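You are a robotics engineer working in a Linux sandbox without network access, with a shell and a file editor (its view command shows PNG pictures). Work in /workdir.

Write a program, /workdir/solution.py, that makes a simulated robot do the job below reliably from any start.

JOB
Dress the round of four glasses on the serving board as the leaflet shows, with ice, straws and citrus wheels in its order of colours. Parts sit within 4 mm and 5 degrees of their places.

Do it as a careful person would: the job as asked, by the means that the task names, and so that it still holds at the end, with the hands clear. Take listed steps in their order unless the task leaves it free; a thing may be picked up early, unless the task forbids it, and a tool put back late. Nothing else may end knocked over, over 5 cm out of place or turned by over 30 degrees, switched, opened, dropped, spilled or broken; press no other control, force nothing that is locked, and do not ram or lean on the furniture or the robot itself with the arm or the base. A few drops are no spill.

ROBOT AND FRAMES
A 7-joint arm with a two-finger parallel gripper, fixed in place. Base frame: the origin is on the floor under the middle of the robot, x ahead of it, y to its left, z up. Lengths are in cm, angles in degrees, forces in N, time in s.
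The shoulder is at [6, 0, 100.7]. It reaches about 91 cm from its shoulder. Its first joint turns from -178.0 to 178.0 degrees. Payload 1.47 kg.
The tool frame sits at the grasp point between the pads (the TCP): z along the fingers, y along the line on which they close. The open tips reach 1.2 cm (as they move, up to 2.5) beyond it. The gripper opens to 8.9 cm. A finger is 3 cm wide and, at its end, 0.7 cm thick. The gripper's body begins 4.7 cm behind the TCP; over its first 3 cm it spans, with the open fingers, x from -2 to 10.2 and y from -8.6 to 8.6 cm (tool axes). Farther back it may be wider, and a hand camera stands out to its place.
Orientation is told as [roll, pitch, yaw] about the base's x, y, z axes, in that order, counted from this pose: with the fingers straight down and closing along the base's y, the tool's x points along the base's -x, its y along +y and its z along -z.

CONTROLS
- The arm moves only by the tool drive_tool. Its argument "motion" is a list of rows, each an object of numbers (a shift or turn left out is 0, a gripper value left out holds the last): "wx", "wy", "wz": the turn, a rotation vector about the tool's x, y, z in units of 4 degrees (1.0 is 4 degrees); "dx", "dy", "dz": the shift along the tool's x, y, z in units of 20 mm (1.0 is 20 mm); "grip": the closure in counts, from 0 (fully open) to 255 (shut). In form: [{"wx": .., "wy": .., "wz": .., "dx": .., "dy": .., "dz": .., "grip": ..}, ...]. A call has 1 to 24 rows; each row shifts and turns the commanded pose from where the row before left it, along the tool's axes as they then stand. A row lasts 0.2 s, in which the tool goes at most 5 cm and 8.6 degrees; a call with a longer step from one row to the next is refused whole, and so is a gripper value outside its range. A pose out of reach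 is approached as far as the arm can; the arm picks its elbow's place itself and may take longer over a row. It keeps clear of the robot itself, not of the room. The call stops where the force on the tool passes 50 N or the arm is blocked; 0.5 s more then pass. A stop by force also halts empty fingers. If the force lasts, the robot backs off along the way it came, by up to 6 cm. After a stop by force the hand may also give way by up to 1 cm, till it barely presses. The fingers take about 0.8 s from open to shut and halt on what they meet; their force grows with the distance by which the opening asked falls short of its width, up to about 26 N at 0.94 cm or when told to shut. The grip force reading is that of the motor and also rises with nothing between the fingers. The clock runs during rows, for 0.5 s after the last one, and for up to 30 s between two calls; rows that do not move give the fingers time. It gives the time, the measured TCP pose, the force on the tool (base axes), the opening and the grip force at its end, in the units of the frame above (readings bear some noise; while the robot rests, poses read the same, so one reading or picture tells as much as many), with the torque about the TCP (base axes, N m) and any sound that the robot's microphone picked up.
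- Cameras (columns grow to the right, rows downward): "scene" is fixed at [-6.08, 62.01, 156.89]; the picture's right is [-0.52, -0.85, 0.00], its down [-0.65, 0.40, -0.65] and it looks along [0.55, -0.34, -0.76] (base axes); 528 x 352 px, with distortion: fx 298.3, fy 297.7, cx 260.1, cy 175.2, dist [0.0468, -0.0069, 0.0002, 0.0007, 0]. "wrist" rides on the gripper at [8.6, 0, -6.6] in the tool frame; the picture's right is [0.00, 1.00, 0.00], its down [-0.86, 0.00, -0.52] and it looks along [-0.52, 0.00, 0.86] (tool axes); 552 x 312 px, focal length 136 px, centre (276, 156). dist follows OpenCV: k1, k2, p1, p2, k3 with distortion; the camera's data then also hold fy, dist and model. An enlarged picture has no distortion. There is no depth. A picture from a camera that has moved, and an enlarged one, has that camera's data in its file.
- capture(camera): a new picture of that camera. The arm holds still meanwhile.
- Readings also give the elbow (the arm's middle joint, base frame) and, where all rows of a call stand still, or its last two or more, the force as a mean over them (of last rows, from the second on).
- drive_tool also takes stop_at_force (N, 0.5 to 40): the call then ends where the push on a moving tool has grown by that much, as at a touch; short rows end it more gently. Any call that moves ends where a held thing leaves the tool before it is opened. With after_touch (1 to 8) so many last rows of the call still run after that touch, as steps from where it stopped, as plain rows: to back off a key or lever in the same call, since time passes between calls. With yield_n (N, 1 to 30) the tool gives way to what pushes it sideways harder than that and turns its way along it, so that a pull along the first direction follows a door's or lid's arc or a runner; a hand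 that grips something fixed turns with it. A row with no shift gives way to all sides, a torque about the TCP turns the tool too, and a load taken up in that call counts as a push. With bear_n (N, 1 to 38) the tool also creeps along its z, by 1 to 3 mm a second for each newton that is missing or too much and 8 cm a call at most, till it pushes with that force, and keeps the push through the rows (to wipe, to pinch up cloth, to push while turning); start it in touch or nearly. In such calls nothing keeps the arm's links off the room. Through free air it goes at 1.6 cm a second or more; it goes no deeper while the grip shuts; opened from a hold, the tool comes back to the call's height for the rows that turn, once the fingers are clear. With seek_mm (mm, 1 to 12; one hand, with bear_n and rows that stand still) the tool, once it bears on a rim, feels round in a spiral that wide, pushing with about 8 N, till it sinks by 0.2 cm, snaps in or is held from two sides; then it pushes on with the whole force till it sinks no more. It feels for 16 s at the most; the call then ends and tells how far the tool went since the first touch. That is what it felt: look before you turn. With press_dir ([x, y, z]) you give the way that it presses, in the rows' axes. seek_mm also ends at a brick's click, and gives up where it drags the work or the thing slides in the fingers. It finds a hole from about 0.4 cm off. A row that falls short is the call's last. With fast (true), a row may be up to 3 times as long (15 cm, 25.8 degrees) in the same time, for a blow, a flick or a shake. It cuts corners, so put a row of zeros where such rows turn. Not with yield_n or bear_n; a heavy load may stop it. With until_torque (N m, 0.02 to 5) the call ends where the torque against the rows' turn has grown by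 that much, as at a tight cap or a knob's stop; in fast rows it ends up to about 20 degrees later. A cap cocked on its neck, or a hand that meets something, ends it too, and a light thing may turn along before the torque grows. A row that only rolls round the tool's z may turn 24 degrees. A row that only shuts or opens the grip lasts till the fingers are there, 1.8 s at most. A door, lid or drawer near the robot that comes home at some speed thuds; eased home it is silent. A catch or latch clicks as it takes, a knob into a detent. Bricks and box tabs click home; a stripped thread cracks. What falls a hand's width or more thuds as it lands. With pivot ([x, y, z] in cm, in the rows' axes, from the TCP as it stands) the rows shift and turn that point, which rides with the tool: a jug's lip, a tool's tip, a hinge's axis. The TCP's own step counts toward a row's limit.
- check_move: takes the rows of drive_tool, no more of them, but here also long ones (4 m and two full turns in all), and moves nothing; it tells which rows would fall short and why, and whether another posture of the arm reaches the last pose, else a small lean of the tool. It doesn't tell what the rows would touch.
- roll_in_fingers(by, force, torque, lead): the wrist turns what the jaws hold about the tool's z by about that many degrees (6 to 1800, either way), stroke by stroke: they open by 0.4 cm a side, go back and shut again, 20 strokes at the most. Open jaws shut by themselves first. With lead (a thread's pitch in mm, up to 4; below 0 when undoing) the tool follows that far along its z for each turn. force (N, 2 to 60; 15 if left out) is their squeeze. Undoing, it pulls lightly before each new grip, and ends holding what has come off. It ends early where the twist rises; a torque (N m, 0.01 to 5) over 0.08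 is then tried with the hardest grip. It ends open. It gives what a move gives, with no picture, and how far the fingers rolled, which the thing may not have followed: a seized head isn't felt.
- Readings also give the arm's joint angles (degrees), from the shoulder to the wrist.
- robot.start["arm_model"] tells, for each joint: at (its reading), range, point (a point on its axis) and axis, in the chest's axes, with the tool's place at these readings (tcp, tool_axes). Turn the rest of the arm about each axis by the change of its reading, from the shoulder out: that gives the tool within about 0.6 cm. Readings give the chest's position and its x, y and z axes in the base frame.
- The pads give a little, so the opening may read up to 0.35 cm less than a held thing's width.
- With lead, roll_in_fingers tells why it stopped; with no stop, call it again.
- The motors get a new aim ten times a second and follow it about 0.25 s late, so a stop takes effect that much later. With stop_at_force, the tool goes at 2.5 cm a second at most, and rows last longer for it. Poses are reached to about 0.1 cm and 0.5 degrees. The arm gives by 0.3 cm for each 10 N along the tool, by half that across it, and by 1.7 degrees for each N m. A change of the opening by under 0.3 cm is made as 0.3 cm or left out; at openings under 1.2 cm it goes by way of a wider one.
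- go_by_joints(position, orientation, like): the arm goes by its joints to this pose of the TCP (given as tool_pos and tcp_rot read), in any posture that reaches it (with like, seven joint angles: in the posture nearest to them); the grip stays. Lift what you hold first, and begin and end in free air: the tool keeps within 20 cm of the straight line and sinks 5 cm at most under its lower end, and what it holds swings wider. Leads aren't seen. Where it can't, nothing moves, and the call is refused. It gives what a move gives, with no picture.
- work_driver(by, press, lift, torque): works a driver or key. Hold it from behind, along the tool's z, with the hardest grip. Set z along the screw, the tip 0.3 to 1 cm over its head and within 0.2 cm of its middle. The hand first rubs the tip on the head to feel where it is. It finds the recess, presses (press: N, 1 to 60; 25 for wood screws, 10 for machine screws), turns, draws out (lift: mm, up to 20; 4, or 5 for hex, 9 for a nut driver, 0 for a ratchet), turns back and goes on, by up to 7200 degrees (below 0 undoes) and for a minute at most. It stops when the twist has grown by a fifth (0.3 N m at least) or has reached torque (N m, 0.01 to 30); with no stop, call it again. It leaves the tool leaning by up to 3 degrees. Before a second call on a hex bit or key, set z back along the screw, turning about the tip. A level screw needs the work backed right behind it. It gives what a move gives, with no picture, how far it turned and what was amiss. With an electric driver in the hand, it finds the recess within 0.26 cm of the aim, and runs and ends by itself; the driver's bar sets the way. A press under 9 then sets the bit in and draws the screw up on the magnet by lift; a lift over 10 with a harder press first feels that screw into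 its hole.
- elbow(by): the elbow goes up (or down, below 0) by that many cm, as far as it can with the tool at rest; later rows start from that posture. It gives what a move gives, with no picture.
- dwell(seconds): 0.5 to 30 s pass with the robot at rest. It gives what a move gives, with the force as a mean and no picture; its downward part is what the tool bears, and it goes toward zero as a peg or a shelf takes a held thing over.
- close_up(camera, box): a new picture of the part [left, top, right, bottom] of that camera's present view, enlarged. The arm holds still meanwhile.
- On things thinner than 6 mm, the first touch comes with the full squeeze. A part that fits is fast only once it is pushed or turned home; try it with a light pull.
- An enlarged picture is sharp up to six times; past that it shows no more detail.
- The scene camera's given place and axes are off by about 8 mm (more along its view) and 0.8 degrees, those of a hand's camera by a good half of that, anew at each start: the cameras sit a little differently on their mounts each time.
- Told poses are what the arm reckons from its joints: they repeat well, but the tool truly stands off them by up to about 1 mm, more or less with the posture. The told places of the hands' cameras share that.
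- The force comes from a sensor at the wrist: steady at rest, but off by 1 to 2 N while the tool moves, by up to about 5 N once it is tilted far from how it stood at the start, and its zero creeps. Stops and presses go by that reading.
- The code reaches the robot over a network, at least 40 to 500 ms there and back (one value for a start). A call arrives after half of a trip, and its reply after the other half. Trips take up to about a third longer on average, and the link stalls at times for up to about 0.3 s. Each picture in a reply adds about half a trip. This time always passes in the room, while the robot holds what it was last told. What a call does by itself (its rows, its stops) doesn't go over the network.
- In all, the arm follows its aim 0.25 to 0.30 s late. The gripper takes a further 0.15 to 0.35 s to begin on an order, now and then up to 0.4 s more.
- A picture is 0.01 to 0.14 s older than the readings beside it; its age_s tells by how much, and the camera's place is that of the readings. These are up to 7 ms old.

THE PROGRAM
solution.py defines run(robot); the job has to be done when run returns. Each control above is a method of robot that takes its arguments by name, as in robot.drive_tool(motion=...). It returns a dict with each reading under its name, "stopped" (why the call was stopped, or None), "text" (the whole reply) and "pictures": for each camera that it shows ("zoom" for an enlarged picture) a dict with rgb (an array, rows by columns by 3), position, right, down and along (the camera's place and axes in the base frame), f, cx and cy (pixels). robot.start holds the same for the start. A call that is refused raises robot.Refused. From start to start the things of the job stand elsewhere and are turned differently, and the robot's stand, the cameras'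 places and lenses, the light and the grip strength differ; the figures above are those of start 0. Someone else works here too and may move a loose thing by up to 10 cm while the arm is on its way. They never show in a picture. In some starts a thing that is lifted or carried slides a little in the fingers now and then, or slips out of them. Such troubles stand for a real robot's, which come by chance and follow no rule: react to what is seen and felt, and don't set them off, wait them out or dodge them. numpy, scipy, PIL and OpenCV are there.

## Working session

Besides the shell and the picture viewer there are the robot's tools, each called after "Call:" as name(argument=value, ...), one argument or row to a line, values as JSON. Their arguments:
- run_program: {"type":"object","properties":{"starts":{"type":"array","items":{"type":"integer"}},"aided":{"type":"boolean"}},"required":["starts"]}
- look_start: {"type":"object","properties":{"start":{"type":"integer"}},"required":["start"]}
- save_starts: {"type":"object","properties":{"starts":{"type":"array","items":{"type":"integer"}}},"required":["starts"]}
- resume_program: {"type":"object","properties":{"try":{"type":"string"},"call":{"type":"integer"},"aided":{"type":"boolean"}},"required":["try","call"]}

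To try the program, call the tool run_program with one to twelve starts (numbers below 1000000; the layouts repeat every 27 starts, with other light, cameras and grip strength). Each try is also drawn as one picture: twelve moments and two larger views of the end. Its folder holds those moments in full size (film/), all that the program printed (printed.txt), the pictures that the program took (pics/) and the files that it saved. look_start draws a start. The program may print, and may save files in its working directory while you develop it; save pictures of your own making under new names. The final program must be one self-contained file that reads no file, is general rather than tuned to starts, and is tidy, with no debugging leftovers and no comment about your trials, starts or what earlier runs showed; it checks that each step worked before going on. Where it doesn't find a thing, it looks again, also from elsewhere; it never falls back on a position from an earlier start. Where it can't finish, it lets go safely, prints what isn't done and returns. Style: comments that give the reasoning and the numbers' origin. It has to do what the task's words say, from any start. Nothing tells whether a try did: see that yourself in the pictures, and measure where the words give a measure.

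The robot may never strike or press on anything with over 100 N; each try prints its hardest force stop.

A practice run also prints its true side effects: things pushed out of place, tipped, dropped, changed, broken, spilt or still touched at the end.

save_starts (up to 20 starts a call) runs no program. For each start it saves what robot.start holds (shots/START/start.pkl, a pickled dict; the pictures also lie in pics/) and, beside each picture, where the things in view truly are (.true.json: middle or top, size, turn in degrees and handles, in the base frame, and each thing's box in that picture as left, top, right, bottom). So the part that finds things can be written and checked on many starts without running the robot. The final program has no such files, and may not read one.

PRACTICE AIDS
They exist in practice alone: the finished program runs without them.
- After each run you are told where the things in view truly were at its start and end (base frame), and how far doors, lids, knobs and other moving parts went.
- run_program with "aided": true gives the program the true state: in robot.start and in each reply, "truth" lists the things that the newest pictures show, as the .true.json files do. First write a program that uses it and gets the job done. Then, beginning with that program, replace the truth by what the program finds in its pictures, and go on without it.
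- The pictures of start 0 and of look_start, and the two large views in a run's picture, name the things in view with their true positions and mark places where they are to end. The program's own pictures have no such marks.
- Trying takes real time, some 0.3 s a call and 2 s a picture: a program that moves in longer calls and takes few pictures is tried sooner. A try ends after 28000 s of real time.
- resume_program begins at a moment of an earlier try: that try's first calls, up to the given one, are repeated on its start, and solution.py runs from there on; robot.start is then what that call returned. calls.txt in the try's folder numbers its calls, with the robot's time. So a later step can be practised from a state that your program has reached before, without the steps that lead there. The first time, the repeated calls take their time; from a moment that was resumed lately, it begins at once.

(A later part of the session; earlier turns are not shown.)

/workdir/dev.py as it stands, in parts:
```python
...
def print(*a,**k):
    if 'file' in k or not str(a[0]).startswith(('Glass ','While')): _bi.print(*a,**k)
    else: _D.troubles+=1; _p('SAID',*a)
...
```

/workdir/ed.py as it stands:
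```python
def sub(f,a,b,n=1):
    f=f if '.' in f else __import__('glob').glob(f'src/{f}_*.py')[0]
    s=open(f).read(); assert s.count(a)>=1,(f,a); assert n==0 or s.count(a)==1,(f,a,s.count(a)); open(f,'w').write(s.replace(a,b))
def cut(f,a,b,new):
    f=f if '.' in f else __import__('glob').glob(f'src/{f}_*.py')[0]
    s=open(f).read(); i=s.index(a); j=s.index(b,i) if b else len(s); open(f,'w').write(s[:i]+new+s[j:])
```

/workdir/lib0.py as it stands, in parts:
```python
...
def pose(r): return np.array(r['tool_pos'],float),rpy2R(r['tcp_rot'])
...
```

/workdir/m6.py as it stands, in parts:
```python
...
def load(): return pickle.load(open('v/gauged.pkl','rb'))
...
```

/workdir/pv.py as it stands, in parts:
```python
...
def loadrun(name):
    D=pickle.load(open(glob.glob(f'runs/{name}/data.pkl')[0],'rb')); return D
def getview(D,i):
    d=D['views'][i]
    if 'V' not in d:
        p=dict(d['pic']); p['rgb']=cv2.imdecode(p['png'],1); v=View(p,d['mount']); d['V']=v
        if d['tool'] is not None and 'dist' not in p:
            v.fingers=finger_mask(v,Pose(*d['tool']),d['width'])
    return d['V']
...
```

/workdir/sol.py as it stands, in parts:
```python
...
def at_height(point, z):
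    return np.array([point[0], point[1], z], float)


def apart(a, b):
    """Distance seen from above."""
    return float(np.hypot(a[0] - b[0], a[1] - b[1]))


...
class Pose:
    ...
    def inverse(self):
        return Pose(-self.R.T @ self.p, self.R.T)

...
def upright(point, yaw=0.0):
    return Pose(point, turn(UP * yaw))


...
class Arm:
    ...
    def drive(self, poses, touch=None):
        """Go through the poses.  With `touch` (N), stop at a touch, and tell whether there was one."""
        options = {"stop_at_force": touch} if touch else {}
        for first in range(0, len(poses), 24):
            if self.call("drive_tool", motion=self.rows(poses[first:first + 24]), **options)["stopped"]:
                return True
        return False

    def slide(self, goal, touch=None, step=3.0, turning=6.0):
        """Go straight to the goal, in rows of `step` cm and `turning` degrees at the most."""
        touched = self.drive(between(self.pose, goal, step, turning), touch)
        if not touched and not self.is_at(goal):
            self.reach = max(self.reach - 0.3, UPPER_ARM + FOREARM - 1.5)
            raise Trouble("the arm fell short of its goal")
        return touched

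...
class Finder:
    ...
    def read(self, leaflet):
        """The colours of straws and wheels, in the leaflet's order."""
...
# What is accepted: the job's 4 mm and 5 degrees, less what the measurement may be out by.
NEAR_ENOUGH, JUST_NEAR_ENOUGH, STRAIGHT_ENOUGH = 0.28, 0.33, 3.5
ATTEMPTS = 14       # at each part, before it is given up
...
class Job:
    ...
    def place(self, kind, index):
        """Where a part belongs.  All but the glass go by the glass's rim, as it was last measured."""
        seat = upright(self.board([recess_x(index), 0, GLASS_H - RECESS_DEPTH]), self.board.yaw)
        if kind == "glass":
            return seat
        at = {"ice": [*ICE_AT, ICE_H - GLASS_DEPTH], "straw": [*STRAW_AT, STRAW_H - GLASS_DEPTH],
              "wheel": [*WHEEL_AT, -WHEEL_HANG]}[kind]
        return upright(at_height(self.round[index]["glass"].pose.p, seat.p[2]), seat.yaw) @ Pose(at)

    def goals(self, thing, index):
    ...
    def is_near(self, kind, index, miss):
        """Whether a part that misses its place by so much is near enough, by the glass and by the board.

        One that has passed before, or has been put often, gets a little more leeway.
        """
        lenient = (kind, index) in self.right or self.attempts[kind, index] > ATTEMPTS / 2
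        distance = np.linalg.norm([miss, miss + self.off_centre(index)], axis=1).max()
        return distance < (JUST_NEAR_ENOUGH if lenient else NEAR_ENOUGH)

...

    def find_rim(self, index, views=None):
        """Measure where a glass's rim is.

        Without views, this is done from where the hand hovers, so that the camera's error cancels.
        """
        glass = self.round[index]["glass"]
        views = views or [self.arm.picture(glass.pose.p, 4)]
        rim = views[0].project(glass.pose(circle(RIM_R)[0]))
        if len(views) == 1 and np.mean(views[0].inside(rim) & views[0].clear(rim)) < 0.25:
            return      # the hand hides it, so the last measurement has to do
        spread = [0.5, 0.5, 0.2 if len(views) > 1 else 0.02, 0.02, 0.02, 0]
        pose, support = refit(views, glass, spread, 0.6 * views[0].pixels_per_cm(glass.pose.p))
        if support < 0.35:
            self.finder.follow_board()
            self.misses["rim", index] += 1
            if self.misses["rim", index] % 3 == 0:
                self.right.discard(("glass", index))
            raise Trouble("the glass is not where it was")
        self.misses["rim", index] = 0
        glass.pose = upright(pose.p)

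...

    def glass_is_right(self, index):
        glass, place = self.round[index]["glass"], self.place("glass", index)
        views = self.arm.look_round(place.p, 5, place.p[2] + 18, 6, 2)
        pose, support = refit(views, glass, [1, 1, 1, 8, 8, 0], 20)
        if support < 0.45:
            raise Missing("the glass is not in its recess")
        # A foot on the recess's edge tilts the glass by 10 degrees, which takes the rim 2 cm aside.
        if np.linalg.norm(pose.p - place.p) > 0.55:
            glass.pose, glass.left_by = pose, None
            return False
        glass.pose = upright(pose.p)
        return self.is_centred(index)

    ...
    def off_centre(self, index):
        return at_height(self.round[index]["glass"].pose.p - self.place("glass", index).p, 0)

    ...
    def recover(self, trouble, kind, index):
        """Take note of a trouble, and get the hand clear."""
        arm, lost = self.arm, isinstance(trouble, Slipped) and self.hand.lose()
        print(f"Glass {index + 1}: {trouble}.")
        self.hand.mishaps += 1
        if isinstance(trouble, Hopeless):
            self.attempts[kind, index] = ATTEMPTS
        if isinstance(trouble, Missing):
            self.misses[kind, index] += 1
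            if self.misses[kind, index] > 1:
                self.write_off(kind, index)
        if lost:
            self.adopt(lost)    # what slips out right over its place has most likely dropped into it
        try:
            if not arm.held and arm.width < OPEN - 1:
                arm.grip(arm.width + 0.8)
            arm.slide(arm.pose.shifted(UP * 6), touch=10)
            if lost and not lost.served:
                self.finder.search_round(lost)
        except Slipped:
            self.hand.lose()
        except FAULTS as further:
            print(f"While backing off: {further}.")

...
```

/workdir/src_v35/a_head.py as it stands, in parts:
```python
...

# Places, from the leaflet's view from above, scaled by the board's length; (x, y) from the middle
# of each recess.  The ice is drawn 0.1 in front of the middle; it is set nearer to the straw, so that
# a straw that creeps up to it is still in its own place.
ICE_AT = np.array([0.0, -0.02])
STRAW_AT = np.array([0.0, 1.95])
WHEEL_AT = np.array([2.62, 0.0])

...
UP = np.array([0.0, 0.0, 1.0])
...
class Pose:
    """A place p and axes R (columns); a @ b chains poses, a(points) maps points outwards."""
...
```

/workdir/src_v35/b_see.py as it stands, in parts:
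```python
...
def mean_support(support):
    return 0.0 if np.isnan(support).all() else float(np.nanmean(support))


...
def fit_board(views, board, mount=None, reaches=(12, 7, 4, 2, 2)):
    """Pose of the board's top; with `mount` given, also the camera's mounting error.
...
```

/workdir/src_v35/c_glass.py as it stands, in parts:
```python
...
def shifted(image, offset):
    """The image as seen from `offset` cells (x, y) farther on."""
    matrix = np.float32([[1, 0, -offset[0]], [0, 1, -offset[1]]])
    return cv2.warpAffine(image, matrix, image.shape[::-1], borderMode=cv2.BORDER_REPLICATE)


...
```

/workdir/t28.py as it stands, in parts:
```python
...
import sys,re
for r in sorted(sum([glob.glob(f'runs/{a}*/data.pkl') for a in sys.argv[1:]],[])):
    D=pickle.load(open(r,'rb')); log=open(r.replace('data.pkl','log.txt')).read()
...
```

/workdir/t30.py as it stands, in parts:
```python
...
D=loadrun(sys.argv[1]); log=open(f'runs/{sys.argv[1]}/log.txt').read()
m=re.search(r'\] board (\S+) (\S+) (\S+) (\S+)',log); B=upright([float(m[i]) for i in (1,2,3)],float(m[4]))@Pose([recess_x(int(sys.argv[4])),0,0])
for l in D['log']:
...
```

```bash
cd /workdir && sed -n 375,400p src/b_see.py; cat src/c_glass.py | sed -n 1,75p; cat > t34.py <<'E'
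# rim measurement errors and local board fits, in the board frame
from pv import *
import re,collections,sys
rows=collections.defaultdict(list)
for r in sorted(sum([glob.glob(f'runs/{a}*/data.pkl') for a in sys.argv[1:]],[])):
    D=pickle.load(open(r,'rb')); log=open(r.replace('data.pkl','log.txt')).read()
    m=re.search(r'\] board (\S+) (\S+) (\S+) (\S+)',log); B=upright([float(m[1]),float(m[2]),float(m[3])],float(m[4]))
    tb=[t for t in D['views'][-1]['truth'] if 'board' in t['name']][0]
    if apart(tb['centre'],B.p)>.5: continue
    be=(B.p-tb['centre'])@B.R; out=collections.defaultdict(list)
    for c in D['cases']:
        if c['kind']=='glass' and c['ctx'] in('glass_is_right','find_rim') and len(c['views'])==2 and np.nanmean(c['sup'])>.45:
            V=[getview(D,i) for i in c['views']]; p=np.array(c['out'][0])
            t=min([t for t in D['views'][c['views'][0]]['truth'] if 'glass' in t['name']],key=lambda t:apart(t['centre'],p))
            if apart(t['centre'],p)>.6: continue
            re_=(p-t['centre'])@B.R
            lb,_,sup=fit_board(V,B,reaches=(8,4,2,2)); q=B.inverse()(at_height(p,B.p[2])); d=(lb(q*[1,0,0])-B(q*[1,0,0]))@B.R
            k=c['ctx']+str(int(round(V[0].camera.p[2]-p[2]))>20)
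            out[k].append([*(re_-be)[:2],*(re_-be-d)[:2],mean_support(sup),*re_[:2],*be[:2]])
            for i in c['views']: D['views'][i].pop('V',None)
    print(r.split('/')[1],'be',be[:2].round(2),*[f"| {k[0]+k[-1]} {np.median(v,0)[:5].round(2)}" for k,v in sorted(out.items())])
    for k,v in out.items(): rows[k]+=v
for k,v in rows.items(): v=np.array(v); print(k,len(v),'mean',v.mean(0).round(2),'sd',v.std(0).round(3))
E
python t34.py 033 034 035 036
```

```text
    spread = [9, 9, 0.002, 30] if mount is None else [9, 9, 3, 30] + [1.0] * 6
    x, support = fit_outline(views, outline, spread, reaches, respond, 0.04)
    return pose_of(x), None if mount is None else mount + x[4:], support


def plate_contrast(views, board):
    """How much yellower than the rest of that side the middle of the board's -y side is."""
    x, z = np.meshgrid(np.arange(-8, 8.1, 0.25), np.arange(-1.7, -0.3, 0.2))
    points = board(np.stack([x, np.full_like(x, -BOARD[1] / 2 - 0.05), z], -1))
    contrasts = [0.0]
    for view in views:
        uv = view.project(points)
        if unit(view.camera.p - board([0, -BOARD[1] / 2, 0])) @ board.R[:, 1] < -0.05 \
                and view.inside(uv).all():
            rgb = sample(view.rgb, uv)
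            yellow = (rgb[..., 1] - rgb[..., 2]).mean(0) / view.rgb.mean()
            parts = [np.median(yellow[np.abs(x[0] - at) < 1.1]) for at in (-1.2, 1.2, -5, 5)]
            contrasts.append(min(parts[:2]) - max(parts[2:]))
    return float(max(contrasts))


# ---------------------------------------------------------------------------------------------
# The leaflet: its pose is that of the middle of its lower edge, with y up the page
# ---------------------------------------------------------------------------------------------
def find_leaflet(views, area, table):
    """Score and pose of the leaflet, whose lower edge is a white line 42 cm long."""


# ---------------------------------------------------------------------------------------------
# Glasses: a pose is that of the rim's middle, with z along the glass
# ---------------------------------------------------------------------------------------------
def shifted(image, offset):
    """The image as seen from `offset` cells (x, y) farther on."""
    matrix = np.float32([[1, 0, -offset[0]], [0, 1, -offset[1]]])
    return cv2.warpAffine(image, matrix, image.shape[::-1], borderMode=cv2.BORDER_REPLICATE)


def spot_glasses(views, area, table):
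    """Scores and rough poses of glasses.  A rim is a thin ring, bright in the blue channel."""
    cell = 0.2
    grid = area.grid(cell, table + GLASS_H + MAT / 2)
    total, count = np.zeros((2,) + grid.shape[:2], np.float32)
    for view in views:
        uv = view.project(grid)
        blue, seen = sample(view.map("blue"), uv), view.inside(uv).astype(np.float32)
        rings, shares = np.zeros((2,) + blue.shape, np.float32)
        for out in heading(np.arange(0, 180, 15.0))[:, :2]:
            line = blue - np.maximum(shifted(blue, 2 * out), shifted(blue, -2 * out))
            line = np.tanh(np.maximum(line, 0) / 0.06) * seen
            # A cell of slack either way allows for a glass that leans or stands on the mat.
            line = np.max([line, 0.8 * shifted(line, out), 0.8 * shifted(line, -out)], 0)
            for side in (-1, 1):
                rings += shifted(line, side * out * RIM_R / cell) / 24
                shares += shifted(seen, side * out * RIM_R / cell) / 24
        # Clutter raises the score all round; a true ring makes a narrow peak.
        rings = cv2.dilate(rings - cv2.blur(rings, (11, 11)), np.ones((5, 5)))
        total += rings
        count += shares
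    score = cv2.GaussianBlur(total / (np.maximum(count, 1) + 0.5), (0, 0), 1.5)
    return [(value, upright(grid[row, col])) for row, col, value in peaks(score, 8, 5 / cell)]


def fit_glass(views, pose, spread, reach):
    """Fit the rim's circle.  `spread` has three shifts and two turns, along the pose's axes."""
    points, outs = circle(RIM_R, 60)

    def outline(x, view):
        placed = pose.nudged(np.r_[x, 0])
        out = outs @ placed.R.T
        return across(view, placed(points), np.cross(placed.axis, out), out) + (True,)

    def width(view):
        return 0.19 * view.pixels_per_cm(pose.p)

    def bright_line(view, uv):
        return ridge(sample(view.map("blue"), uv), width(view))

    def grey_line(view, uv):
        # Once found, the rim is told by its own grey, for against the leaflet it is the darker.
        grey = np.median(sample(view.colours, view.project(pose(points))), 0)
        return band(-0.3 * np.tanh(unlike(sample(view.colours, uv), grey) / 0.15), width(view))

    for respond, reaches in (bright_line, narrowing(reach, 4)), (grey_line, (4, 2, 2)):
        x, support = fit_outline(views, outline, spread, reaches, respond, 0.04, slack(views))
        pose = pose.nudged(np.r_[x, 0])
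    return pose, support


def fit_lying_glass(views, pose, spread, reach):
    """Fit the silhouette of a glass on its side, which is paler than what it lies on."""
    end, along = Pose(UP * GLASS_H / 2), np.linspace(0.5, GLASS_H - 0.5, 26)
    middle = pose @ end.inverse()

    def outline(x, view):
        placed = middle.nudged(np.r_[x, 0]) @ end
        return cylinder_outline(view, placed.p, placed.axis, GLASS_R, GLASS_H, along)[:3]

    x, support = fit_outline(views, outline, spread, narrowing(reach, 2), icy_edge, 0.025, slack(views))
    return middle.nudged(np.r_[x, 0]) @ end, support


033_start10 be [ 0.03 -0.03] | fe [0.02 0.   0.02 0.02 0.36] | fe [0.02 0.03 0.04 0.12 0.35] | ge [ 0.   -0.02 -0.02  0.01  0.44]
033_start11 be [ 0.01 -0.01] | fe [-0.03  0.01 -0.01 -0.01  0.35] | fe [-0.01  0.02  0.07  0.1   0.36] | ge [-0.02  0.01 -0.    0.02  0.49]
033_start13 be [-0.01  0.07] | fe [-0.05  0.   -0.03  0.02  0.37] | fe [0.03 0.05 0.01 0.1  0.39] | ge [-0.02  0.02 -0.03  0.03  0.5 ]
033_start14 be [-0.04  0.02] | fe [0.01 0.06 0.03 0.07 0.36] | fe [0.02 0.09 0.01 0.13 0.35] | ge [-0.    0.07  0.02  0.1   0.48]
033_start7 be [0.02 0.04] | fe [0.06 0.03 0.06 0.04 0.38] | fe [0.04 0.07 0.04 0.11 0.44] | ge [0.08 0.06 0.07 0.07 0.51]
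033_start8 be [-0.    0.09] | fe [ 0.01 -0.04  0.   -0.04  0.39] | fe [-0.01 -0.02 -0.01  0.05  0.37] | ge [-0.01 -0.02 -0.02  0.02  0.43]
034_start12 be [0.11 0.04] | fe [-0.02 -0.   -0.01 -0.01  0.36] | fe [0.01 0.03 0.01 0.08 0.45] | ge [-0.    0.01 -0.04  0.03  0.51]
034_start15 be [-0.05 -0.07] | fe [ 0.02 -0.    0.02  0.02  0.33] | fe [0.02 0.01 0.03 0.15 0.36] | ge [ 0.05 -0.    0.01  0.05  0.44]
034_start16 be [ 0.06 -0.  ] | fe [-0.04  0.01 -0.06 -0.    0.31] | fe [-0.03  0.04 -0.04  0.06  0.35] | ge [-0.01  0.03 -0.05  0.04  0.45]
034_start17 be [0.07 0.11] | fe [-0.01 -0.03 -0.01  0.    0.3 ] | fe [0.01 0.01 0.01 0.06 0.39] | ge [-0.02 -0.02 -0.04  0.04  0.44]
034_start18 be [-0.04 -0.12] | fe [-0.    0.09  0.02  0.11  0.33] | fe [0.01 0.1  0.03 0.15 0.32] | ge [-0.01  0.1  -0.03  0.13  0.43]
034_start19 be [0.15 0.07] | fe [ 0.06 -0.09  0.03 -0.07  0.26] | fe [ 0.03 -0.07  0.   -0.03  0.36] | ge [ 0.05 -0.08  0.02 -0.03  0.4 ]
035_start0 be [0.13 0.11] | fe [ 0.01 -0.05  0.01 -0.03  0.32] | fe [0.01 0.01 0.01 0.05 0.3 ] | ge [ 0.   -0.01 -0.04  0.02  0.37]
035_start1 be [-0.06 -0.04] | fe [-0.01  0.02  0.   -0.03  0.37] | fe [-0.04 -0.02 -0.02 -0.08  0.37] | ge [-0.04 -0.02 -0.08 -0.08  0.46]
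035_start17 be [0.08 0.11] | fe [ 0.04 -0.03  0.01 -0.    0.3 ] | fe [0.   0.01 0.   0.06 0.35] | ge [ 0.01 -0.01 -0.01  0.02  0.45]
035_start19 be [0.15 0.06] | fe [ 0.01 -0.11  0.03 -0.08  0.31] | fe [ 0.04 -0.08  0.03 -0.    0.3 ] | ge [ 0.01 -0.08 -0.04 -0.04  0.41]
035_start2 be [-0.04 -0.  ] | fe [0.03 0.06 0.   0.06 0.29] | fe [0.03 0.05 0.   0.1  0.27] | ge [0.03 0.11 0.01 0.1  0.41]
035_start3 be [-0.07 -0.03] | fe [ 0.07 -0.    0.06 -0.01  0.35] | fe [0.07 0.02 0.08 0.09 0.32] | ge [0.1  0.02 0.08 0.06 0.36]
036_start1 be [-0.06 -0.02] | fe [-0.02 -0.03 -0.02 -0.06  0.38] | fe [-0.04 -0.1  -0.06 -0.21  0.39] | ge [-0.04 -0.05 -0.04 -0.09  0.47]
036_start124 be [0.09 0.07] | fe [-0.02 -0.03 -0.04  0.02  0.37] | fe [-0.04  0.   -0.03  0.12  0.34] | ge [-0.01  0.02 -0.05  0.02  0.45]
036_start226 be [-0.05  0.01] | fe [ 0.04 -0.02  0.03  0.01  0.33] | fe [0.07 0.03 0.08 0.09 0.34] | ge [0.05 0.02 0.04 0.04 0.36]
036_start31 be [-0.06 -0.08] | fe [0.02 0.09 0.02 0.08 0.31] | fe [0.04 0.11 0.02 0.12 0.28] | ge [0.04 0.1  0.02 0.09 0.37]
036_start33 be [-0.05  0.1 ] | fe [-0.03 -0.13 -0.01 -0.05  0.34] | fe [-0.   -0.09  0.   -0.01  0.39] | ge [-0.02 -0.11  0.   -0.03  0.44]
036_start36 be [0.01 0.13] | fe [-0.03 -0.14 -0.02 -0.13  0.38] | fe [-0.02 -0.16 -0.02 -0.3   0.34] | ge [-0.03 -0.12 -0.06 -0.13  0.42]
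036_start59 be [-0.04 -0.06] | fe [-0.02  0.13 -0.03  0.13  0.38] | fe [0.   0.13 0.01 0.15 0.29] | ge [ 0.01  0.09 -0.02  0.12  0.43]
036_start9 be [0.2 0.1] | fe [-0.09 -0.08 -0.06 -0.12  0.39] | fe [-0.07 -0.08 -0.07 -0.25  0.36] | ge [-0.1  -0.1  -0.1  -0.18  0.38]
glass_is_rightFalse 178 mean [ 0.   -0.   -0.02  0.01  0.41  0.03  0.03  0.02  0.03] sd [0.054 0.072 0.061 0.087 0.069 0.081 0.061 0.085 0.068]
find_rimFalse 229 mean [-0.   -0.01  0.   -0.01  0.34  0.02  0.02  0.02  0.03] sd [0.045 0.069 0.043 0.071 0.054 0.082 0.056 0.077 0.067]
find_rimTrue 383 mean [0.01 0.01 0.01 0.04 0.35 0.03 0.04 0.02 0.03] sd [0.046 0.07  0.05  0.12  0.049 0.085 0.071 0.079 0.067]
```

```bash
cd /workdir && grep -n -A42 "== straw 3" runs/036_start1/log.txt | cut -c1-220 | head -75
```

```text
198:[467 p122 664s] == straw 3
199-[471 p124 668s]    fit straw measure [124, 125] sup 1.00 1.00 mv -0.01 0.09 0.10 rot 0.6 -0.7 -0.0 err 0.05 -0.05 -0.05 tilt 0.2/0
200-[471 p124 668s]  choose yellow straw polar -38 58 94 2 15 cost 0.00
201-[474 p125 672s]    fit straw pick [126] sup 1.00 mv -0.03 0.01 0.00 rot -0.0 -0.0 -0.0 err 0.02 -0.05 -0.05 tilt 0.2/0
202-[482 p125 684s]  picked w 0.67 F 3.0
203-[485 p125 689s]  carried polar 8 59 111 -4 15
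204-[486 p126 689s]    fit straw regard [127] sup 1.00 mv 0.18 -0.02 -0.01 rot 0.0 0.7 -0.0 err 0.11 -0.06 -0.09 tilt 0.7/0
205-[487 p127 689s]    fit glass find_rim [128] sup 0.97 mv -0.02 0.02 -0.01 rot -0.0 -0.0 -0.0 err 0.08 -0.04 -0.06 tilt 0.0/0
206-[489 p127 694s]   meets False 0.4 0.2 -0.2 sq 3.2
207-[492 p127 698s]  lower rest 0.09 F -0.1 -0.1 0.3 T 0.00 0.03 0.01
208-[493 p128 698s]    fit straw regard [129] sup 1.00 mv -0.00 0.00 -0.00 rot 0.2 0.0 0.0 err 0.04 -0.07 -0.12 tilt 0.5/0
209-[495 p128 701s]   meets False 0.0 -0.1 -0.5 sq 2.7
210-[496 p128 702s]   meets False 0.5 -0.4 -0.3 sq 3.1
211-[497 p128 707s]   meets False 0.0 0.3 0.0 sq 2.9
212-[504 p130 715s]    fit glass find_rim [130, 131] sup 1.00 0.92 mv 0.06 -0.01 -0.01 rot -0.0 -0.0 -0.0 err 0.13 -0.06 -0.07 tilt 0.0/0
213-[504 p130 715s]    fit straw straw_is_right [130, 131] sup 0.84 0.94 mv 0.59 -0.01 0.02 rot -1.5 1.0 -94.5 err 0.10 -0.08 -0.10 tilt 1.6/1
214-[504 p130 715s]  WRONG straw 3 0.59 -0.01 0.02 yaw -4.5 tilt 1.6
215-[504 p130 715s]  choose yellow straw polar 9 59 95 3 0 cost 0.00
216-[507 p131 719s]    fit straw pick [132] sup 1.00 mv -0.07 0.00 0.00 rot 0.2 -0.0 0.0 err 0.03 -0.06 -0.10 tilt 1.4/1
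217-[515 p131 734s]  picked w 0.67 F 2.7
218:[515 p131 734s] == straw 3
219-[516 p131 735s]  carried polar 9 59 111 -4 0
220-[517 p132 735s]    fit straw regard [133] sup 1.00 mv 0.18 0.00 -0.01 rot -0.0 1.0 0.0 err -0.06 -0.04 -0.10 tilt 0.9/1
221-[518 p133 735s]    fit glass find_rim [134] sup 1.00 mv -0.10 0.00 0.00 rot -0.0 0.0 -0.0 err 0.04 -0.04 -0.07 tilt 0.0/0
222-[520 p133 740s]   meets False 0.5 0.3 0.0 sq 2.5
223-[523 p133 744s]  lower rest 0.01 F 0.1 0.0 0.5 T -0.02 0.05 -0.02
224-[524 p134 744s]    fit straw regard [135] sup 1.00 mv -0.00 -0.01 -0.00 rot 0.1 0.4 -0.0 err -0.03 0.02 -0.12 tilt 1.0/1
225-[526 p134 747s]   meets False 0.0 0.1 -0.4 sq 3.1
226-[527 p134 748s]   meets True -0.1 0.2 -0.4 sq 2.8
227-[528 p134 750s] TROUBLE in serve the straw met the rim or the ice
228-[528 p134 750s] SAID Glass 4: the straw met the rim or the ice.
229-[529 p134 752s] SAID While backing off: the arm fell short of its goal.
230:[529 p134 752s] == straw 3
231-[530 p134 754s]  carried polar 9 59 111 -4 1
232-[531 p135 754s]    fit straw regard [136] sup 1.00 mv -0.00 -0.00 0.00 rot 0.0 0.4 -0.0 err -0.06 -0.01 -0.61 tilt 0.3/0
233-[532 p136 754s]    fit glass find_rim [137] sup 0.98 mv 0.02 -0.02 0.00 rot -0.0 0.0 -0.0 err 0.05 -0.06 -0.06 tilt 0.0/0
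234-[534 p136 759s]   meets False 0.2 0.2 0.0 sq 3.0
235-[537 p136 764s]  lower rest -0.49 F 0.2 0.0 0.2 T 0.00 0.06 -0.01
236-[538 p137 764s]    fit straw regard [138] sup 1.00 mv -0.00 -0.00 -0.00 rot 0.0 -0.3 -0.0 err -0.00 -0.02 -0.12 tilt 0.2/1
237-[540 p137 767s]   meets False 0.3 0.1 -0.5 sq 2.9
238-[541 p137 768s]   meets True 0.5 0.1 -0.1 sq 3.1
239-[542 p137 770s] TROUBLE in serve the straw met the rim or the ice
240-[542 p137 770s] SAID Glass 4: the straw met the rim or the ice.
241:[543 p137 774s] == straw 3
242-[544 p137 775s]  carried polar 9 59 111 -4 1
243-[545 p138 775s]    fit straw regard [139] sup 1.00 mv 0.18 0.01 -0.01 rot -0.0 0.8 0.0 err -0.02 -0.03 -0.51 tilt 0.7/0
244-[546 p139 775s]    fit glass find_rim [140] sup 1.00 mv -0.00 0.00 -0.00 rot -0.0 0.0 -0.0 err 0.05 -0.05 -0.07 tilt 0.0/0
245-[548 p139 780s]   meets False 0.2 0.3 -0.3 sq 3.1
246-[551 p139 785s]  lower rest -0.35 F 0.3 0.2 0.5 T -0.02 0.06 -0.01
247-[552 p140 785s]    fit straw regard [141] sup 1.00 mv -0.00 -0.00 -0.00 rot -0.0 0.3 -0.0 err -0.01 -0.01 -0.12 tilt 0.2/0
248-[554 p140 787s]   meets False 0.4 0.1 0.2 sq 2.9
249-[555 p140 789s]   meets False -0.4 0.4 -0.4 sq 3.0
250-[556 p140 794s]   meets False 0.1 0.3 -0.3 sq 3.0
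251-[561 p141 800s] LIKE -1 -3 0 121 7 38 -14 got 7 -3 -8 121 6 38 -13
252-[563 p142 802s]    fit glass find_rim [142, 143] sup 1.00 0.92 mv 0.09 -0.01 0.03 rot -0.0 0.0 -0.0 err 0.14 -0.08 -0.04 tilt 0.0/0
253-[563 p142 802s]    fit straw straw_is_right [142, 143] sup 0.87 0.98 mv 0.11 0.11 -0.06 rot -0.4 0.2 -0.0 err 0.12 -0.16 -0.18 tilt 0.4/0
254-[563 p142 802s]  RIGHT straw 3 0.11 0.11 -0.06 yaw -0.0 tilt 0.4
255-[563 p142 802s] == wheel 0
256-[565 p143 804s] LIKE -33 6 0 118 3 39 -7 got -27 6 -6 118 4 39 -8
257-[567 p144 806s]    fit wheel measure [144, 145] sup 0.98 0.85 mv 0.07 0.02 0.00 rot 0.1 -0.0 -0.9 err 0.09 -0.03 -0.12 tilt 0.0/0 yaw -0.2
258-[567 p144 806s]  choose green wheel polar -27 63 82 -67 25 cost 0.00
259-[571 p145 812s]    fit wheel pick [146] sup 0.78 mv -0.01 -0.08 -0.00 rot -0.0 -0.0 0.0 err 0.05 -0.01 -0.12 tilt 0.0/0 yaw -0.2
260-[577 p145 821s]  picked w 0.67 F 2.5
261-[580 p145 825s]  carried polar -12 64 101 -73 25
262-[581 p146 825s]    fit wheel regard [147] sup 0.88 mv 0.00 0.05 -0.11 rot -0.0 -0.0 0.0 err 0.04 0.01 -0.25 tilt 0.1/0 yaw -0.5
263-[582 p147 825s]    fit glass find_rim [148] sup 0.87 mv -0.01 -0.01 -0.02 rot -0.0 0.0 0.0 err 0.13 0.08 -0.07 tilt 0.0/0
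264-[585 p147 831s]  lower rest 0.06 F 0.5 -0.3 0.0 T 0.05 0.08 -0.05
265-[590 p148 837s] LIKE -22 -5 0 123 5 37 -11 got -14 -5 -8 123 4 37 -10
266-[592 p149 839s]    fit glass find_rim [149, 150] sup 0.85 0.93 mv 0.01 -0.01 0.02 rot -0.0 0.0 -0.0 err 0.12 -0.11 -0.05 tilt 0.0/0
267-[592 p149 839s]    fit wheel wheel_is_right [149, 150] sup 0.80 0.80 mv 0.03 -0.02 -0.06 rot 0.5 0.0 -0.0 err 0.03 -0.08 -0.18 tilt 0.5/0 yaw -0.5
268-[592 p149 839s]  RIGHT wheel 0 0.03 -0.02 -0.06 yaw -0.0 tilt 0.5
269-[592 p149 839s] == wheel 1
270-[596 p151 842s]    fit wheel measure [151, 152] sup 1.00 1.00 mv 0.02 0.02 0.11 rot -0.2 0.0 0.5 err 0.03 -0.10 -0.01 tilt 0.4/0 yaw -0.1
271-[596 p151 842s]  choose orange wheel polar -33 51 82 -61 25 cost 0.00
272-[600 p152 847s]    fit wheel pick [153] sup 0.97 mv 0.02 0.03 -0.00 rot -0.0 0.0 -0.0 err 0.12 0.01 -0.01 tilt 0.4/0 yaw -0.2
```

```bash
cd /workdir && cat dev.py | head -120
```

```text
# ======================= DEV WRAPPER (never part of the final program) =======================
import pickle as _pk, time as _tm, traceback as _tb
_run=run
import builtins as _bi
def print(*a,**k):
    if 'file' in k or not str(a[0]).startswith(('Glass ','While')): _bi.print(*a,**k)
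    else: _D.troubles+=1; _p('SAID',*a)
class _Dev:
    truth=[]; job=None; log=[]; n=0; clock=0; pics=0; cases=[]; views=[]; troubles=0
_D=_Dev
class _Robot:
    def __init__(s,r): s._r=r; s.start=r.start; s.Refused=r.Refused; _D.truth=list(r.start.get('truth',[]))
    def __getattr__(s,name):
        def f(**k):
            if _last: _flush()
            try: r=getattr(s._r,name)(**k)
            except s.Refused as e: _p('REFUSED',name,e,_f(k.get('like',0),0)); raise
            if name=='go_by_joints' and np.abs(np.subtract(r['joint angles'],k['like'])).max()>6: _p('LIKE',_f(k['like'],0),'got',_f(r['joint angles'],0))
            _D.n+=1; _D.clock=r.get('clock',_D.clock)
            if r.get('pictures'): _D.pics+=1
            if 'truth' in r and r.get('pictures'): _D.truth=r['truth']
            _D.log.append(dict(n=_D.n,name=name,args=k,**{a:b for a,b in r.items() if a not in('pictures','truth')}))
            if r.get('stopped') and 'as much as' not in r['stopped']: _p('STOP',r['stopped'])
            return r
        return f
_out=open('log.txt','w')
_last=[]
def _p(*a):
    if _last: _flush()
    print('[%d p%d %.0fs]'%(_D.n,_D.pics,_D.clock),*a,file=_out,flush=True)
def _flush():
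    L=_last[:]; del _last[:]; best={}
    for e in L:
        k=(e[1],e[2],tuple(e[3]))
        if k not in best: best[k]=e
        elif e[0]>best[k][0]+.01: best[k]=e[:5]+(best[k][5],)+e[6:]
    for _,kind,ctx,ids,sup,p0,p1 in best.values():
        _p('   fit',kind,ctx,ids,'sup',_f(sup),'mv',_f(p0.inverse()(p1.p)),'rot',_f(turn_of(p0.R.T@p1.R),1),_err(kind,p1))
_f=lambda v,n=2:' '.join('%.*f'%(n,x) for x in np.atleast_1d(v))
_NM={'glass':'glass','ice':'ice b','straw':'cocktail straw','wheel':'wheel','board':'board'}
def _pol(a,p): return np.array([a.outward(p.p),apart(p.p,a.shoulder),p.p[2],a.twist(p),np.degrees(np.arcsin(p.R[2,0]))])
def _true(kind,mid):
    c=[t for t in _D.truth if _NM[kind] in t['name']]
    return min(c,key=lambda t:np.linalg.norm(t['centre']-mid)) if c else None
def _err(kind,pose,R=None):
    mid=Thing(kind,pose).middle; t=_true(kind,mid)
    if t is None: return ''
    e=mid-t['centre']
    if R is None: R=upright(0*UP,_pol(_D.job.arm,_D.job.arm.pose)[[0,3]].sum()).R
    return 'err %s tilt %.1f/%d'%(_f(e@R),pose.tilt,t['tilt'])+(' yaw %.1f'%wrap(pose.yaw-t['yaw'],90) if kind in('ice','wheel','board') else '')
_vi=View.__init__
def _vinit(s,picture,mount=np.zeros(6)):
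    _vi(s,picture,mount); s.id=len(_D.views)
    pic={k:v for k,v in picture.items() if k!='rgb'}; pic['png']=cv2.imencode('.png',picture['rgb'])[1]
    a=_D.job.arm if _D.job else None
    _D.views.append(dict(pic=pic,mount=np.array(mount),truth=_D.truth,n=_D.n,tool=a and (a.pose.p,a.pose.R),width=a and a.width))
View.__init__=_vinit
_ctx=[]
def _wrapfit(name,kind):
    g=globals(); f=g[name]
    def w(views,pose,*a,**k):
        r=f(views,pose,*a,**k)
        if _ctx and _ctx[-1] not in('take_stock','survey','newness'):
            _D.cases.append(dict(ctx=_ctx[-1],kind=kind,views=[v.id for v in views],pose=(pose.p,pose.R),a=a,k=k,out=(r[0].p,r[0].R),sup=r[-1]))
            _last.append((np.nanmean(np.r_[r[-1],0]),kind,_ctx[-1],[v.id for v in views][-2:],r[-1][-2:],pose,r[0]))
            if 0: _p('   fit',kind,_ctx[-1],'v',[v.id for v in views][-2:],'sup',_f(r[-1][-2:]),'moved',_f(pose.inverse()(r[0].p)),'rot',_f(turn_of(pose.R.T@r[0].R),1),_err(kind,r[0]))
        return r
    g[name]=w
for _n,_k in(('fit_glass','glass'),('fit_lying_glass','glass'),('fit_ice','ice'),('fit_straw','straw'),('fit_wheel','wheel'),('fit_board','board')): _wrapfit(_n,_k)
def _hook(cls,name,after=None,before=None):
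    if not hasattr(cls,name): return
    f=getattr(cls,name)
    def w(s,*a,**k):
        _ctx.append(name)
        if before: before(s,*a,**k)
        try: r=f(s,*a,**k)
        except Trouble as e:
            if not hasattr(e,'seen'): e.seen=1; _p('TROUBLE in',name,e)
            raise
        finally: _ctx.pop()
        if after: after(s,r,*a,**k)
        return r
    setattr(cls,name,w)
def _stock(s,r,views,area,parts):
    for k in parts: _p('  leads',k,_f([l.score for l in s.room.loose(*k)]),'|',_f([l.score for l in s.leads[k]][:3]))
_hook(Finder,'take_stock',_stock)
_hook(Finder,'find_board',lambda s,r:_p('board',_f(s.board.pose.p),s.board.pose.yaw,'mount',_f(s.arm.mount)))
for _n in('survey','measure','newness'): _hook(Finder,_n)
_hook(Finder,'read',lambda s,r,*a:_p('leaflet',r))
_hook(Hand,'choose',lambda s,r,t,g:_p(' choose',t,'polar',_f(_pol(s.arm,r[1]),0),'cost',_f(s.arm.judge([r[1]],GRIPS[t.kind].opening,[t]))))
_hook(Hand,'pick',lambda s,r,*a:_p(' picked w',s.arm.width,'F',s.arm.squeeze))
_hook(Hand,'meets',lambda s,r,*a:_p('  meets',r,_f(s.arm.force,1),'sq',s.arm.squeeze))
_hook(Hand,'carry',lambda s,r,*a:_p(' carried polar',_f(_pol(s.arm,s.arm.pose),0)))
_hook(Hand,'regard')
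_hook(Hand,'lower',lambda s,r,*a,**k:_p(' lower rest %.2f'%r,'F',_f(s.arm.force,1),'T',_f(s.arm.torque)))
def _right(k):
    def f(s,r,i,*a):
        t=s.round[i][k]; pl=s.place(k,i); _p(' RIGHT' if r else ' WRONG',k,i,_f(pl.inverse()(t.pose.p)),'yaw %.1f tilt %.1f'%(wrap(t.pose.yaw-pl.yaw,90),t.pose.tilt))
    return f
for _n in STEPS: _hook(Job,_n+'_is_right',_right(_n))
_hook(Hand,'shift')
for _n in('find_rim','nudge_ice','take_back','review'): _hook(Job,_n)
for _n in('board_stands','follow_board','search_round','locate'): _hook(Finder,_n,before=(lambda s,*a,_n=_n:_p(' !',_n)) if _n[0] in 'fs' else None)
_hook(Job,'serve',before=lambda s,k,i:_p('==',k,i))
_ji=Job.__init__
def _jinit(s,robot): _ji(s,robot); _D.job=s
Job.__init__=_jinit
def run(robot):
    t0=_tm.time()
    try: _run(_Robot(robot))
    except Exception: print(_tb.format_exc()[-700:]); _p(_tb.format_exc())
    _pk.dump(dict(log=_D.log,cases=_D.cases,views=_D.views,start={k:v for k,v in robot.start.items() if k!='pictures'}),open('data.pkl','wb'))
    print('calls',_D.n,'troubles',_D.troubles,'clock %.0f real %.0f'%(_D.clock,_tm.time()-t0))
```

```bash
cd /workdir && python - <<'E'
from ed import *
sub('j','''        """Where a part belongs.  All but the glass go by the glass's rim, as it was last measured."""
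''','''        """Where a part belongs.  All but the glass go halfway with the glass, as it was last measured."""
''')
sub('j','''        return upright(at_height(self.round[index]["glass"].pose.p, seat.p[2]), seat.yaw) @ Pose(at)
''','''        return seat.shifted(self.off_centre(index) / 2) @ Pose(at)
''')
sub('j','''        distance = np.linalg.norm([miss, miss + self.off_centre(index)], axis=1).max()
''','''        distance = max(np.linalg.norm(miss + side * self.off_centre(index) / 2) for side in (-1, 1))
''')
sub('j','0.28, 0.33, 3.5','0.27, 0.31, 3.5')
sub('j','''            arm.slide(arm.pose.shifted(UP * 6), touch=10)
''','''            arm.drive([arm.pose.shifted(UP * rise) for rise in (3, 6)], touch=10)
''')
cut('a','# Places, from the leaflet','WHEEL_AT','''# Places, from the leaflet's view from above, scaled by the board's length; (x, y) from the middle
# of each recess.  The ice is drawn 0.1 in front of the middle; it is set nearer to the straw, so that
# a straw that creeps up to it is still in its own place.  The straw goes midway to the wall.
ICE_AT = np.array([0.0, -0.02])
STRAW_AT = np.array([0.0, 1.98])
''')
E
sed -n '/^# Places/,/^OPEN/p' src/a_head.py; cat src/f_room.py; sed -n 400,460p src/b_see.py; sed -n 75,120p src/c_glass.py; awk 'length>110 {print FILENAME": "FNR": "length}' src/*.py
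```

```text
# Places, from the leaflet's view from above, scaled by the board's length; (x, y) from the middle
# of each recess.  The ice is drawn 0.1 in front of the middle; it is set nearer to the straw, so that
# a straw that creeps up to it is still in its own place.  The straw goes midway to the wall.
ICE_AT = np.array([0.0, -0.02])
STRAW_AT = np.array([0.0, 1.98])
WHEEL_AT = np.array([2.62, 0.0])

OPEN = 8.88                 # the gripper at 0 counts; it is shut at 255


# ---------------------------------------------------------------------------------------------
# What stands on the table, and the room that the hand needs
# ---------------------------------------------------------------------------------------------
class Thing:
    """A thing on the table.

    `score` tells how well it was seen.  `served` marks one that has been put in its place on the board,
    `fallen` one that was found in a way in which only a fall leaves it.  `left_by` is the tool's pose
    when it was last let go.
    """

    # Middle and half sizes in the thing's own frame.  The leaflet's prop is counted in with it.
    BODIES = {
        "glass": (-UP * GLASS_H / 2, [GLASS_R, GLASS_R, GLASS_H / 2]),
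        "ice": (-UP * ICE_H / 2, [ICE_W / 2, ICE_W / 2, ICE_H / 2]),
        "straw": (-UP * STRAW_H / 2, [STRAW_R, STRAW_R, STRAW_H / 2]),
        "wheel": (0 * UP, [WHEEL_R, WHEEL_T / 2, WHEEL_R]),
        "board": (-UP * BOARD[2] / 2, BOARD / 2),
        "leaflet": ([0, LEAFLET[1] / 2, -4], [LEAFLET[0] / 2, LEAFLET[1] / 2, 4]),
        "bump": (0 * UP, [0.5, 0.5, 0.5]),
    }

    def __init__(self, kind, pose, colour=None, score=1.0, fallen=False):
        self.kind, self.pose, self.colour, self.score = kind, pose, colour, score
        self.centre, self.half = (np.array(v, float) for v in self.BODIES[kind])
        self.served, self.fallen, self.left_by = False, fallen, None

    def __str__(self):
        return f"{self.colour} {self.kind}" if self.colour else self.kind

    @property
    def middle(self):
        return self.pose(self.centre)

    @property
    def lying(self):
        return abs(self.pose.axis[2]) < 0.7

    def distance(self, points):
        """Distance of points from the thing's surface, negative inside.  A glass is hollow."""
        x, y, z = np.moveaxis(np.abs((points - self.middle) @ self.pose.R), -1, 0)
        if self.kind == "glass":
            gaps = [np.abs(np.hypot(x, y) - RIM_R) - (GLASS_R - RIM_R), z - self.half[2]]
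        elif self.kind == "straw":
            gaps = [np.hypot(x, y) - STRAW_R, z - self.half[2]]
        elif self.kind == "wheel":
            gaps = [np.hypot(x, z) - WHEEL_R, y - self.half[1]]
        else:
            gaps = [x - self.half[0], y - self.half[1], z - self.half[2]]
        return np.linalg.norm(np.maximum(gaps, 0), axis=0) + np.minimum(np.max(gaps, 0), 0)

    def balls(self):
        """Balls (x, y, z, radius) in its own frame that enclose it as it is carried, and may slide."""
        radius = self.half[0] * (1.5 if self.kind == "ice" else 1.1)
        reach, slide = self.half[2] - radius, GRIPS[self.kind].depth
        return np.array([[*(self.centre + UP * t), radius]
                         for t in np.linspace(-reach - slide, reach, int(reach + slide) + 1)])


def fingertip(width):
    """How far the fingers reach beyond the TCP: 1.2 cm when open, 2.5 cm when shut."""
    return 1.2 + 1.3 * max(0.0, 1 - (width / OPEN) ** 2) ** 0.8


def finger_balls(width, side):
    """Balls (x, y, z, radius) in the tool's frame that fill one finger: pad, bar and links."""
    y, tip = width / 2, fingertip(width)
    balls = [(x, y + 0.35, tip - back, 0.35) for x in (-1.15, -0.4, 0.4, 1.15) for back in (0.35, 1.1, 1.9)]
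    balls += [(x, y + 0.65, tip - back, 0.65) for x in (-0.5, 0.5) for back in (1.5, 2.7, 3.9)]
    balls += [(0, y + 1.5, tip - 4.9, 1.1), (0, y + 3.1, tip - 6.3, 1.15)]
    return np.array(balls) * [1, side, 1, 1]


def finger_mask(view, tool, width):
    """The part of a wrist picture that the fingers cover."""
    mask = np.zeros(view.rgb.shape[:2], np.float32)
    for side in -1, 1:
        balls = finger_balls(width, side)
        corners = np.array(list(itertools.product((-1, 1), repeat=3)))
        hull = balls[:, None, :3] + corners * (balls[:, None, 3:] + [0.25, 0.02, 0.1])
        pixels = view.project(tool(hull.reshape(-1, 3))).clip(-3000, 3000)
        cv2.fillConvexPoly(mask, cv2.convexHull(np.int32(pixels)), 1.0)
    return mask


# The rest of the hand, as measured in pictures of it: body, wrist, plug box, camera and bracket.
BODY_BALLS = np.array([(0, y, -6.8, 2.1) for y in (-2.6, 0, 2.6)] + [(0, 0, -10, 3.6)]
                      + [(0, 0, z, 4.3) for z in (-14, -18, -22, -26)]
                      + [(-4.4, 0, z, 2.3) for z in (-9.6, -11)]
                      + [(8.6, 0, -6.8, 2.1), (6.2, 0, -9, 1.8), (4, 0, -11, 1.8)])


class Room:
    """The table's height and all things that have been found on it."""

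    def __init__(self):
        self.table = TABLE_GUESS
        self.things = []
        # The hand travels over anything that it may not know of: the leaflet, until that is found.
        self.headroom = 28.0

    def add(self, kind, pose, colour=None):
        self.things.append(Thing(kind, pose, colour))
        return self.things[-1]

    def loose(self, kind, colour=None):
        return [thing for thing in self.things
                if (thing.kind, thing.colour, thing.served) == (kind, colour, False)]

    def gap(self, centres, radii, without=()):
        """For each set of balls, its least distance from any thing."""
        gaps = np.full(centres.shape[:-1], 99.0)
        for thing in self.things:
            if thing not in without:
                gaps = np.minimum(gaps, thing.distance(centres))
        return (gaps - radii).min(-1)
    """Score and pose of the leaflet, whose lower edge is a white line 42 cm long."""
    cell = 0.4
    grid = area.grid(cell, table + LEAFLET_FOOT)
    along = np.arange(-26, 26.1, cell)
    rises = np.where(np.abs(along) < LEAFLET[0] / 2, 1.0, -1.0)[:, None] * [0, 1, 0]
    score, yaw = match_outline(edge_field(views, grid, "icy"), cell, along[:, None] * [1, 0, 0],
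                               rises, np.arange(-45, 45, 1.5))
    row, col, _ = peaks(score, 1, 1)[0]
    foot = upright(grid[row, col], area.frame.yaw + yaw[row, col])
    points, outs = rectangle(LEAFLET[0], LEAFLET[1], 1.0, 1.0)
    points += [0, LEAFLET[1] / 2, 0]

    def page(x):
        return foot.nudged([x[0], x[1], 0, 0, 0, x[2]]).nudged([0, 0, 0, LEAFLET_SLOPE, 0, 0])

    def outline(x, view):
        pose = page(x)
        out = outs @ pose.R.T
        # Higher up, the page stands against the equally white window sill.
        use = (points[:, 1] < 18) & ((view.camera.p - pose.p) @ pose.axis > 3)
        return across(view, pose(points), np.cross(pose.axis, out), out) + (use,)

    def respond(view, uv):
        return -slope(sample(view.map("icy"), uv))

    x, support = fit_outline(views, outline, [3, 2, 3], narrowing(20, 2), respond, 0.04, 1.0)
    return overall(support), page(x)


def read_leaflet(view, page):
    """The straws' and wheels' colours from left to right, from the picture of the finished round.

    That picture shows the first glass's straw at (-7.0, 11.1) on the page and its wheel at
    (-6.0, 9.1); the other glasses follow in steps of (3.13, -0.36).  Each colour is there once, so
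    the order that suits all four best is taken.  Returns the worst misfit in hue, and both orders.
    """
    def patch(x, y, width, height):
        xs, ys = np.meshgrid(np.arange(-width, width, 0.04), np.arange(-height, height, 0.08))
        return sample(view.colours, view.project(page(np.stack([x + xs, y + ys, 0 * xs], -1))))

    paper = np.median(patch(-2, 13, 5, 0.3), (0, 1))

    def ink(colours):
        """Mean chroma of the most colourful tenth; the paper gives the white balance."""
        chroma = -np.diff((colours - paper).reshape(-1, 3), axis=1)
        return chroma[np.argsort(-np.linalg.norm(chroma, axis=1))[:len(chroma) // 10]].mean(0)

    def misfit(chroma, hue):
        # A printed wheel has a chroma of about 0.5, and bare paper one under 0.03.
        return 200 * np.linalg.norm(chroma) if hue is None else abs(wrap(bearing(chroma) - hue))

    worst, orders = 0, []
    for hues, x, y, size in (STRAW_INKS, -7.0, 11.1, (0.7, 0.6)), (WHEEL_INKS, -6.0, 9.1, (0.3, 0.5)):
        inks = [ink(patch(x + 3.13 * i, y - 0.36 * i, *size)) for i in range(4)]
        misfits = {order: [misfit(chroma, hues[name]) for chroma, name in zip(inks, order)]
                   for order in itertools.permutations(hues)}
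        orders.append(min(misfits, key=lambda order: np.square(misfits[order]).sum()))
        worst = max(worst, *misfits[orders[-1]])
    return worst, orders[0], orders[1]

def rim_first(views, pose):
    """The lying glass's pose at its open end.  At the other, the floor draws a ring on the wall."""
    def ring(view, end):
        outs = circle(1.0, 90)[1]
        wall = GLASS_R * outs[outs @ unit(end.inverse()(view.camera.p) * [1, 1, 0]) > 0.25]
        depths = GLASS_FLOOR + np.arange(-0.4, 1.45, 0.1)
        shades = sample(view.map("icy"), view.project(end(wall[:, None] - depths[:, None] * UP)))
        steps = np.tanh(np.abs(shades[:, 4:] - shades[:, :-4]) / 0.15).mean(0)
        return steps[:5].max() - steps[8:].mean()

    ends = pose, pose.nudged([0, 0, -GLASS_H, 180, 0, 0])
    return min(ends, key=lambda end: sum(ring(view, end) for view in views))


def spot_lying_glasses(views, area, table):
    """Supports and poses of glasses that have fallen over, on the table or on the board."""
    cell, found = 0.35, []
    points, outs = rectangle(GLASS_H + 0.6, 2 * GLASS_R + 0.2, cell, 0.3)
    for floor in MAT / 3, BOARD[2]:
        grid = area.grid(cell, table + floor + GLASS_R)
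        field = edge_field(views, grid, "icy")
        score, yaws = match_outline(field, cell, points, -outs, np.arange(0, 180, 5.0))
        for row, col, value in peaks(score, 5, 4 / cell):
            seeing = showing(views, grid[row, col])
            axes = turn(UP * (area.frame.yaw + yaws[row, col])) @ turn([0, 90, 0])
            if value > 0.12 and seeing:
                guess = Pose(grid[row, col] + axes[:, 2] * GLASS_H / 2, axes)
                pose, support = fit_lying_glass(seeing, guess, [0.7, 1, 1, 6, 4], 8)
                found.append((overall(support), pose))
    return found


def spot_held_glass(view, pose):
    """Pose and support of a glass between the pads, which may have slid down and a little aside."""
    lines = cv2.morphologyEx(view.map("blue"), cv2.MORPH_TOPHAT, np.ones((15, 15)))
    x, z = np.meshgrid(np.arange(-2, 2.01, 0.1), np.arange(0.5, -GRIPS["glass"].depth - 0.5, -0.1))
    middles = pose(np.stack([x, 0 * x, z], -1))
    pixels = [view.project(middles + point) for point in circle(RIM_R, 40)[0] @ pose.R.T]
    score = sum(np.tanh(sample(lines, uv) / 0.1) * view.inside(uv) for uv in pixels)
    guesses = [pose] + [Pose(middles[row, col], pose.R) for row, col, _ in peaks(score, 3, 4)]
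    fits = [fit_glass([view], guess, [0.12, 0.2, 0.5, 0.3, 5], 16) for guess in guesses]
    # A rim that shows edge on fits at any distance, so a move aside has to earn its place.
    return max(fits, key=lambda fit: mean_support(fit[1]) - 0.2 * abs(pose.inverse()(fit[0].p)[0]))
src/g_arm.py: 280: 112
src/h_find.py: 104: 115
src/h_find.py: 168: 114
src/i_hand.py: 29: 111
src/i_hand.py: 188: 112
src/j_job.py: 51: 114
```

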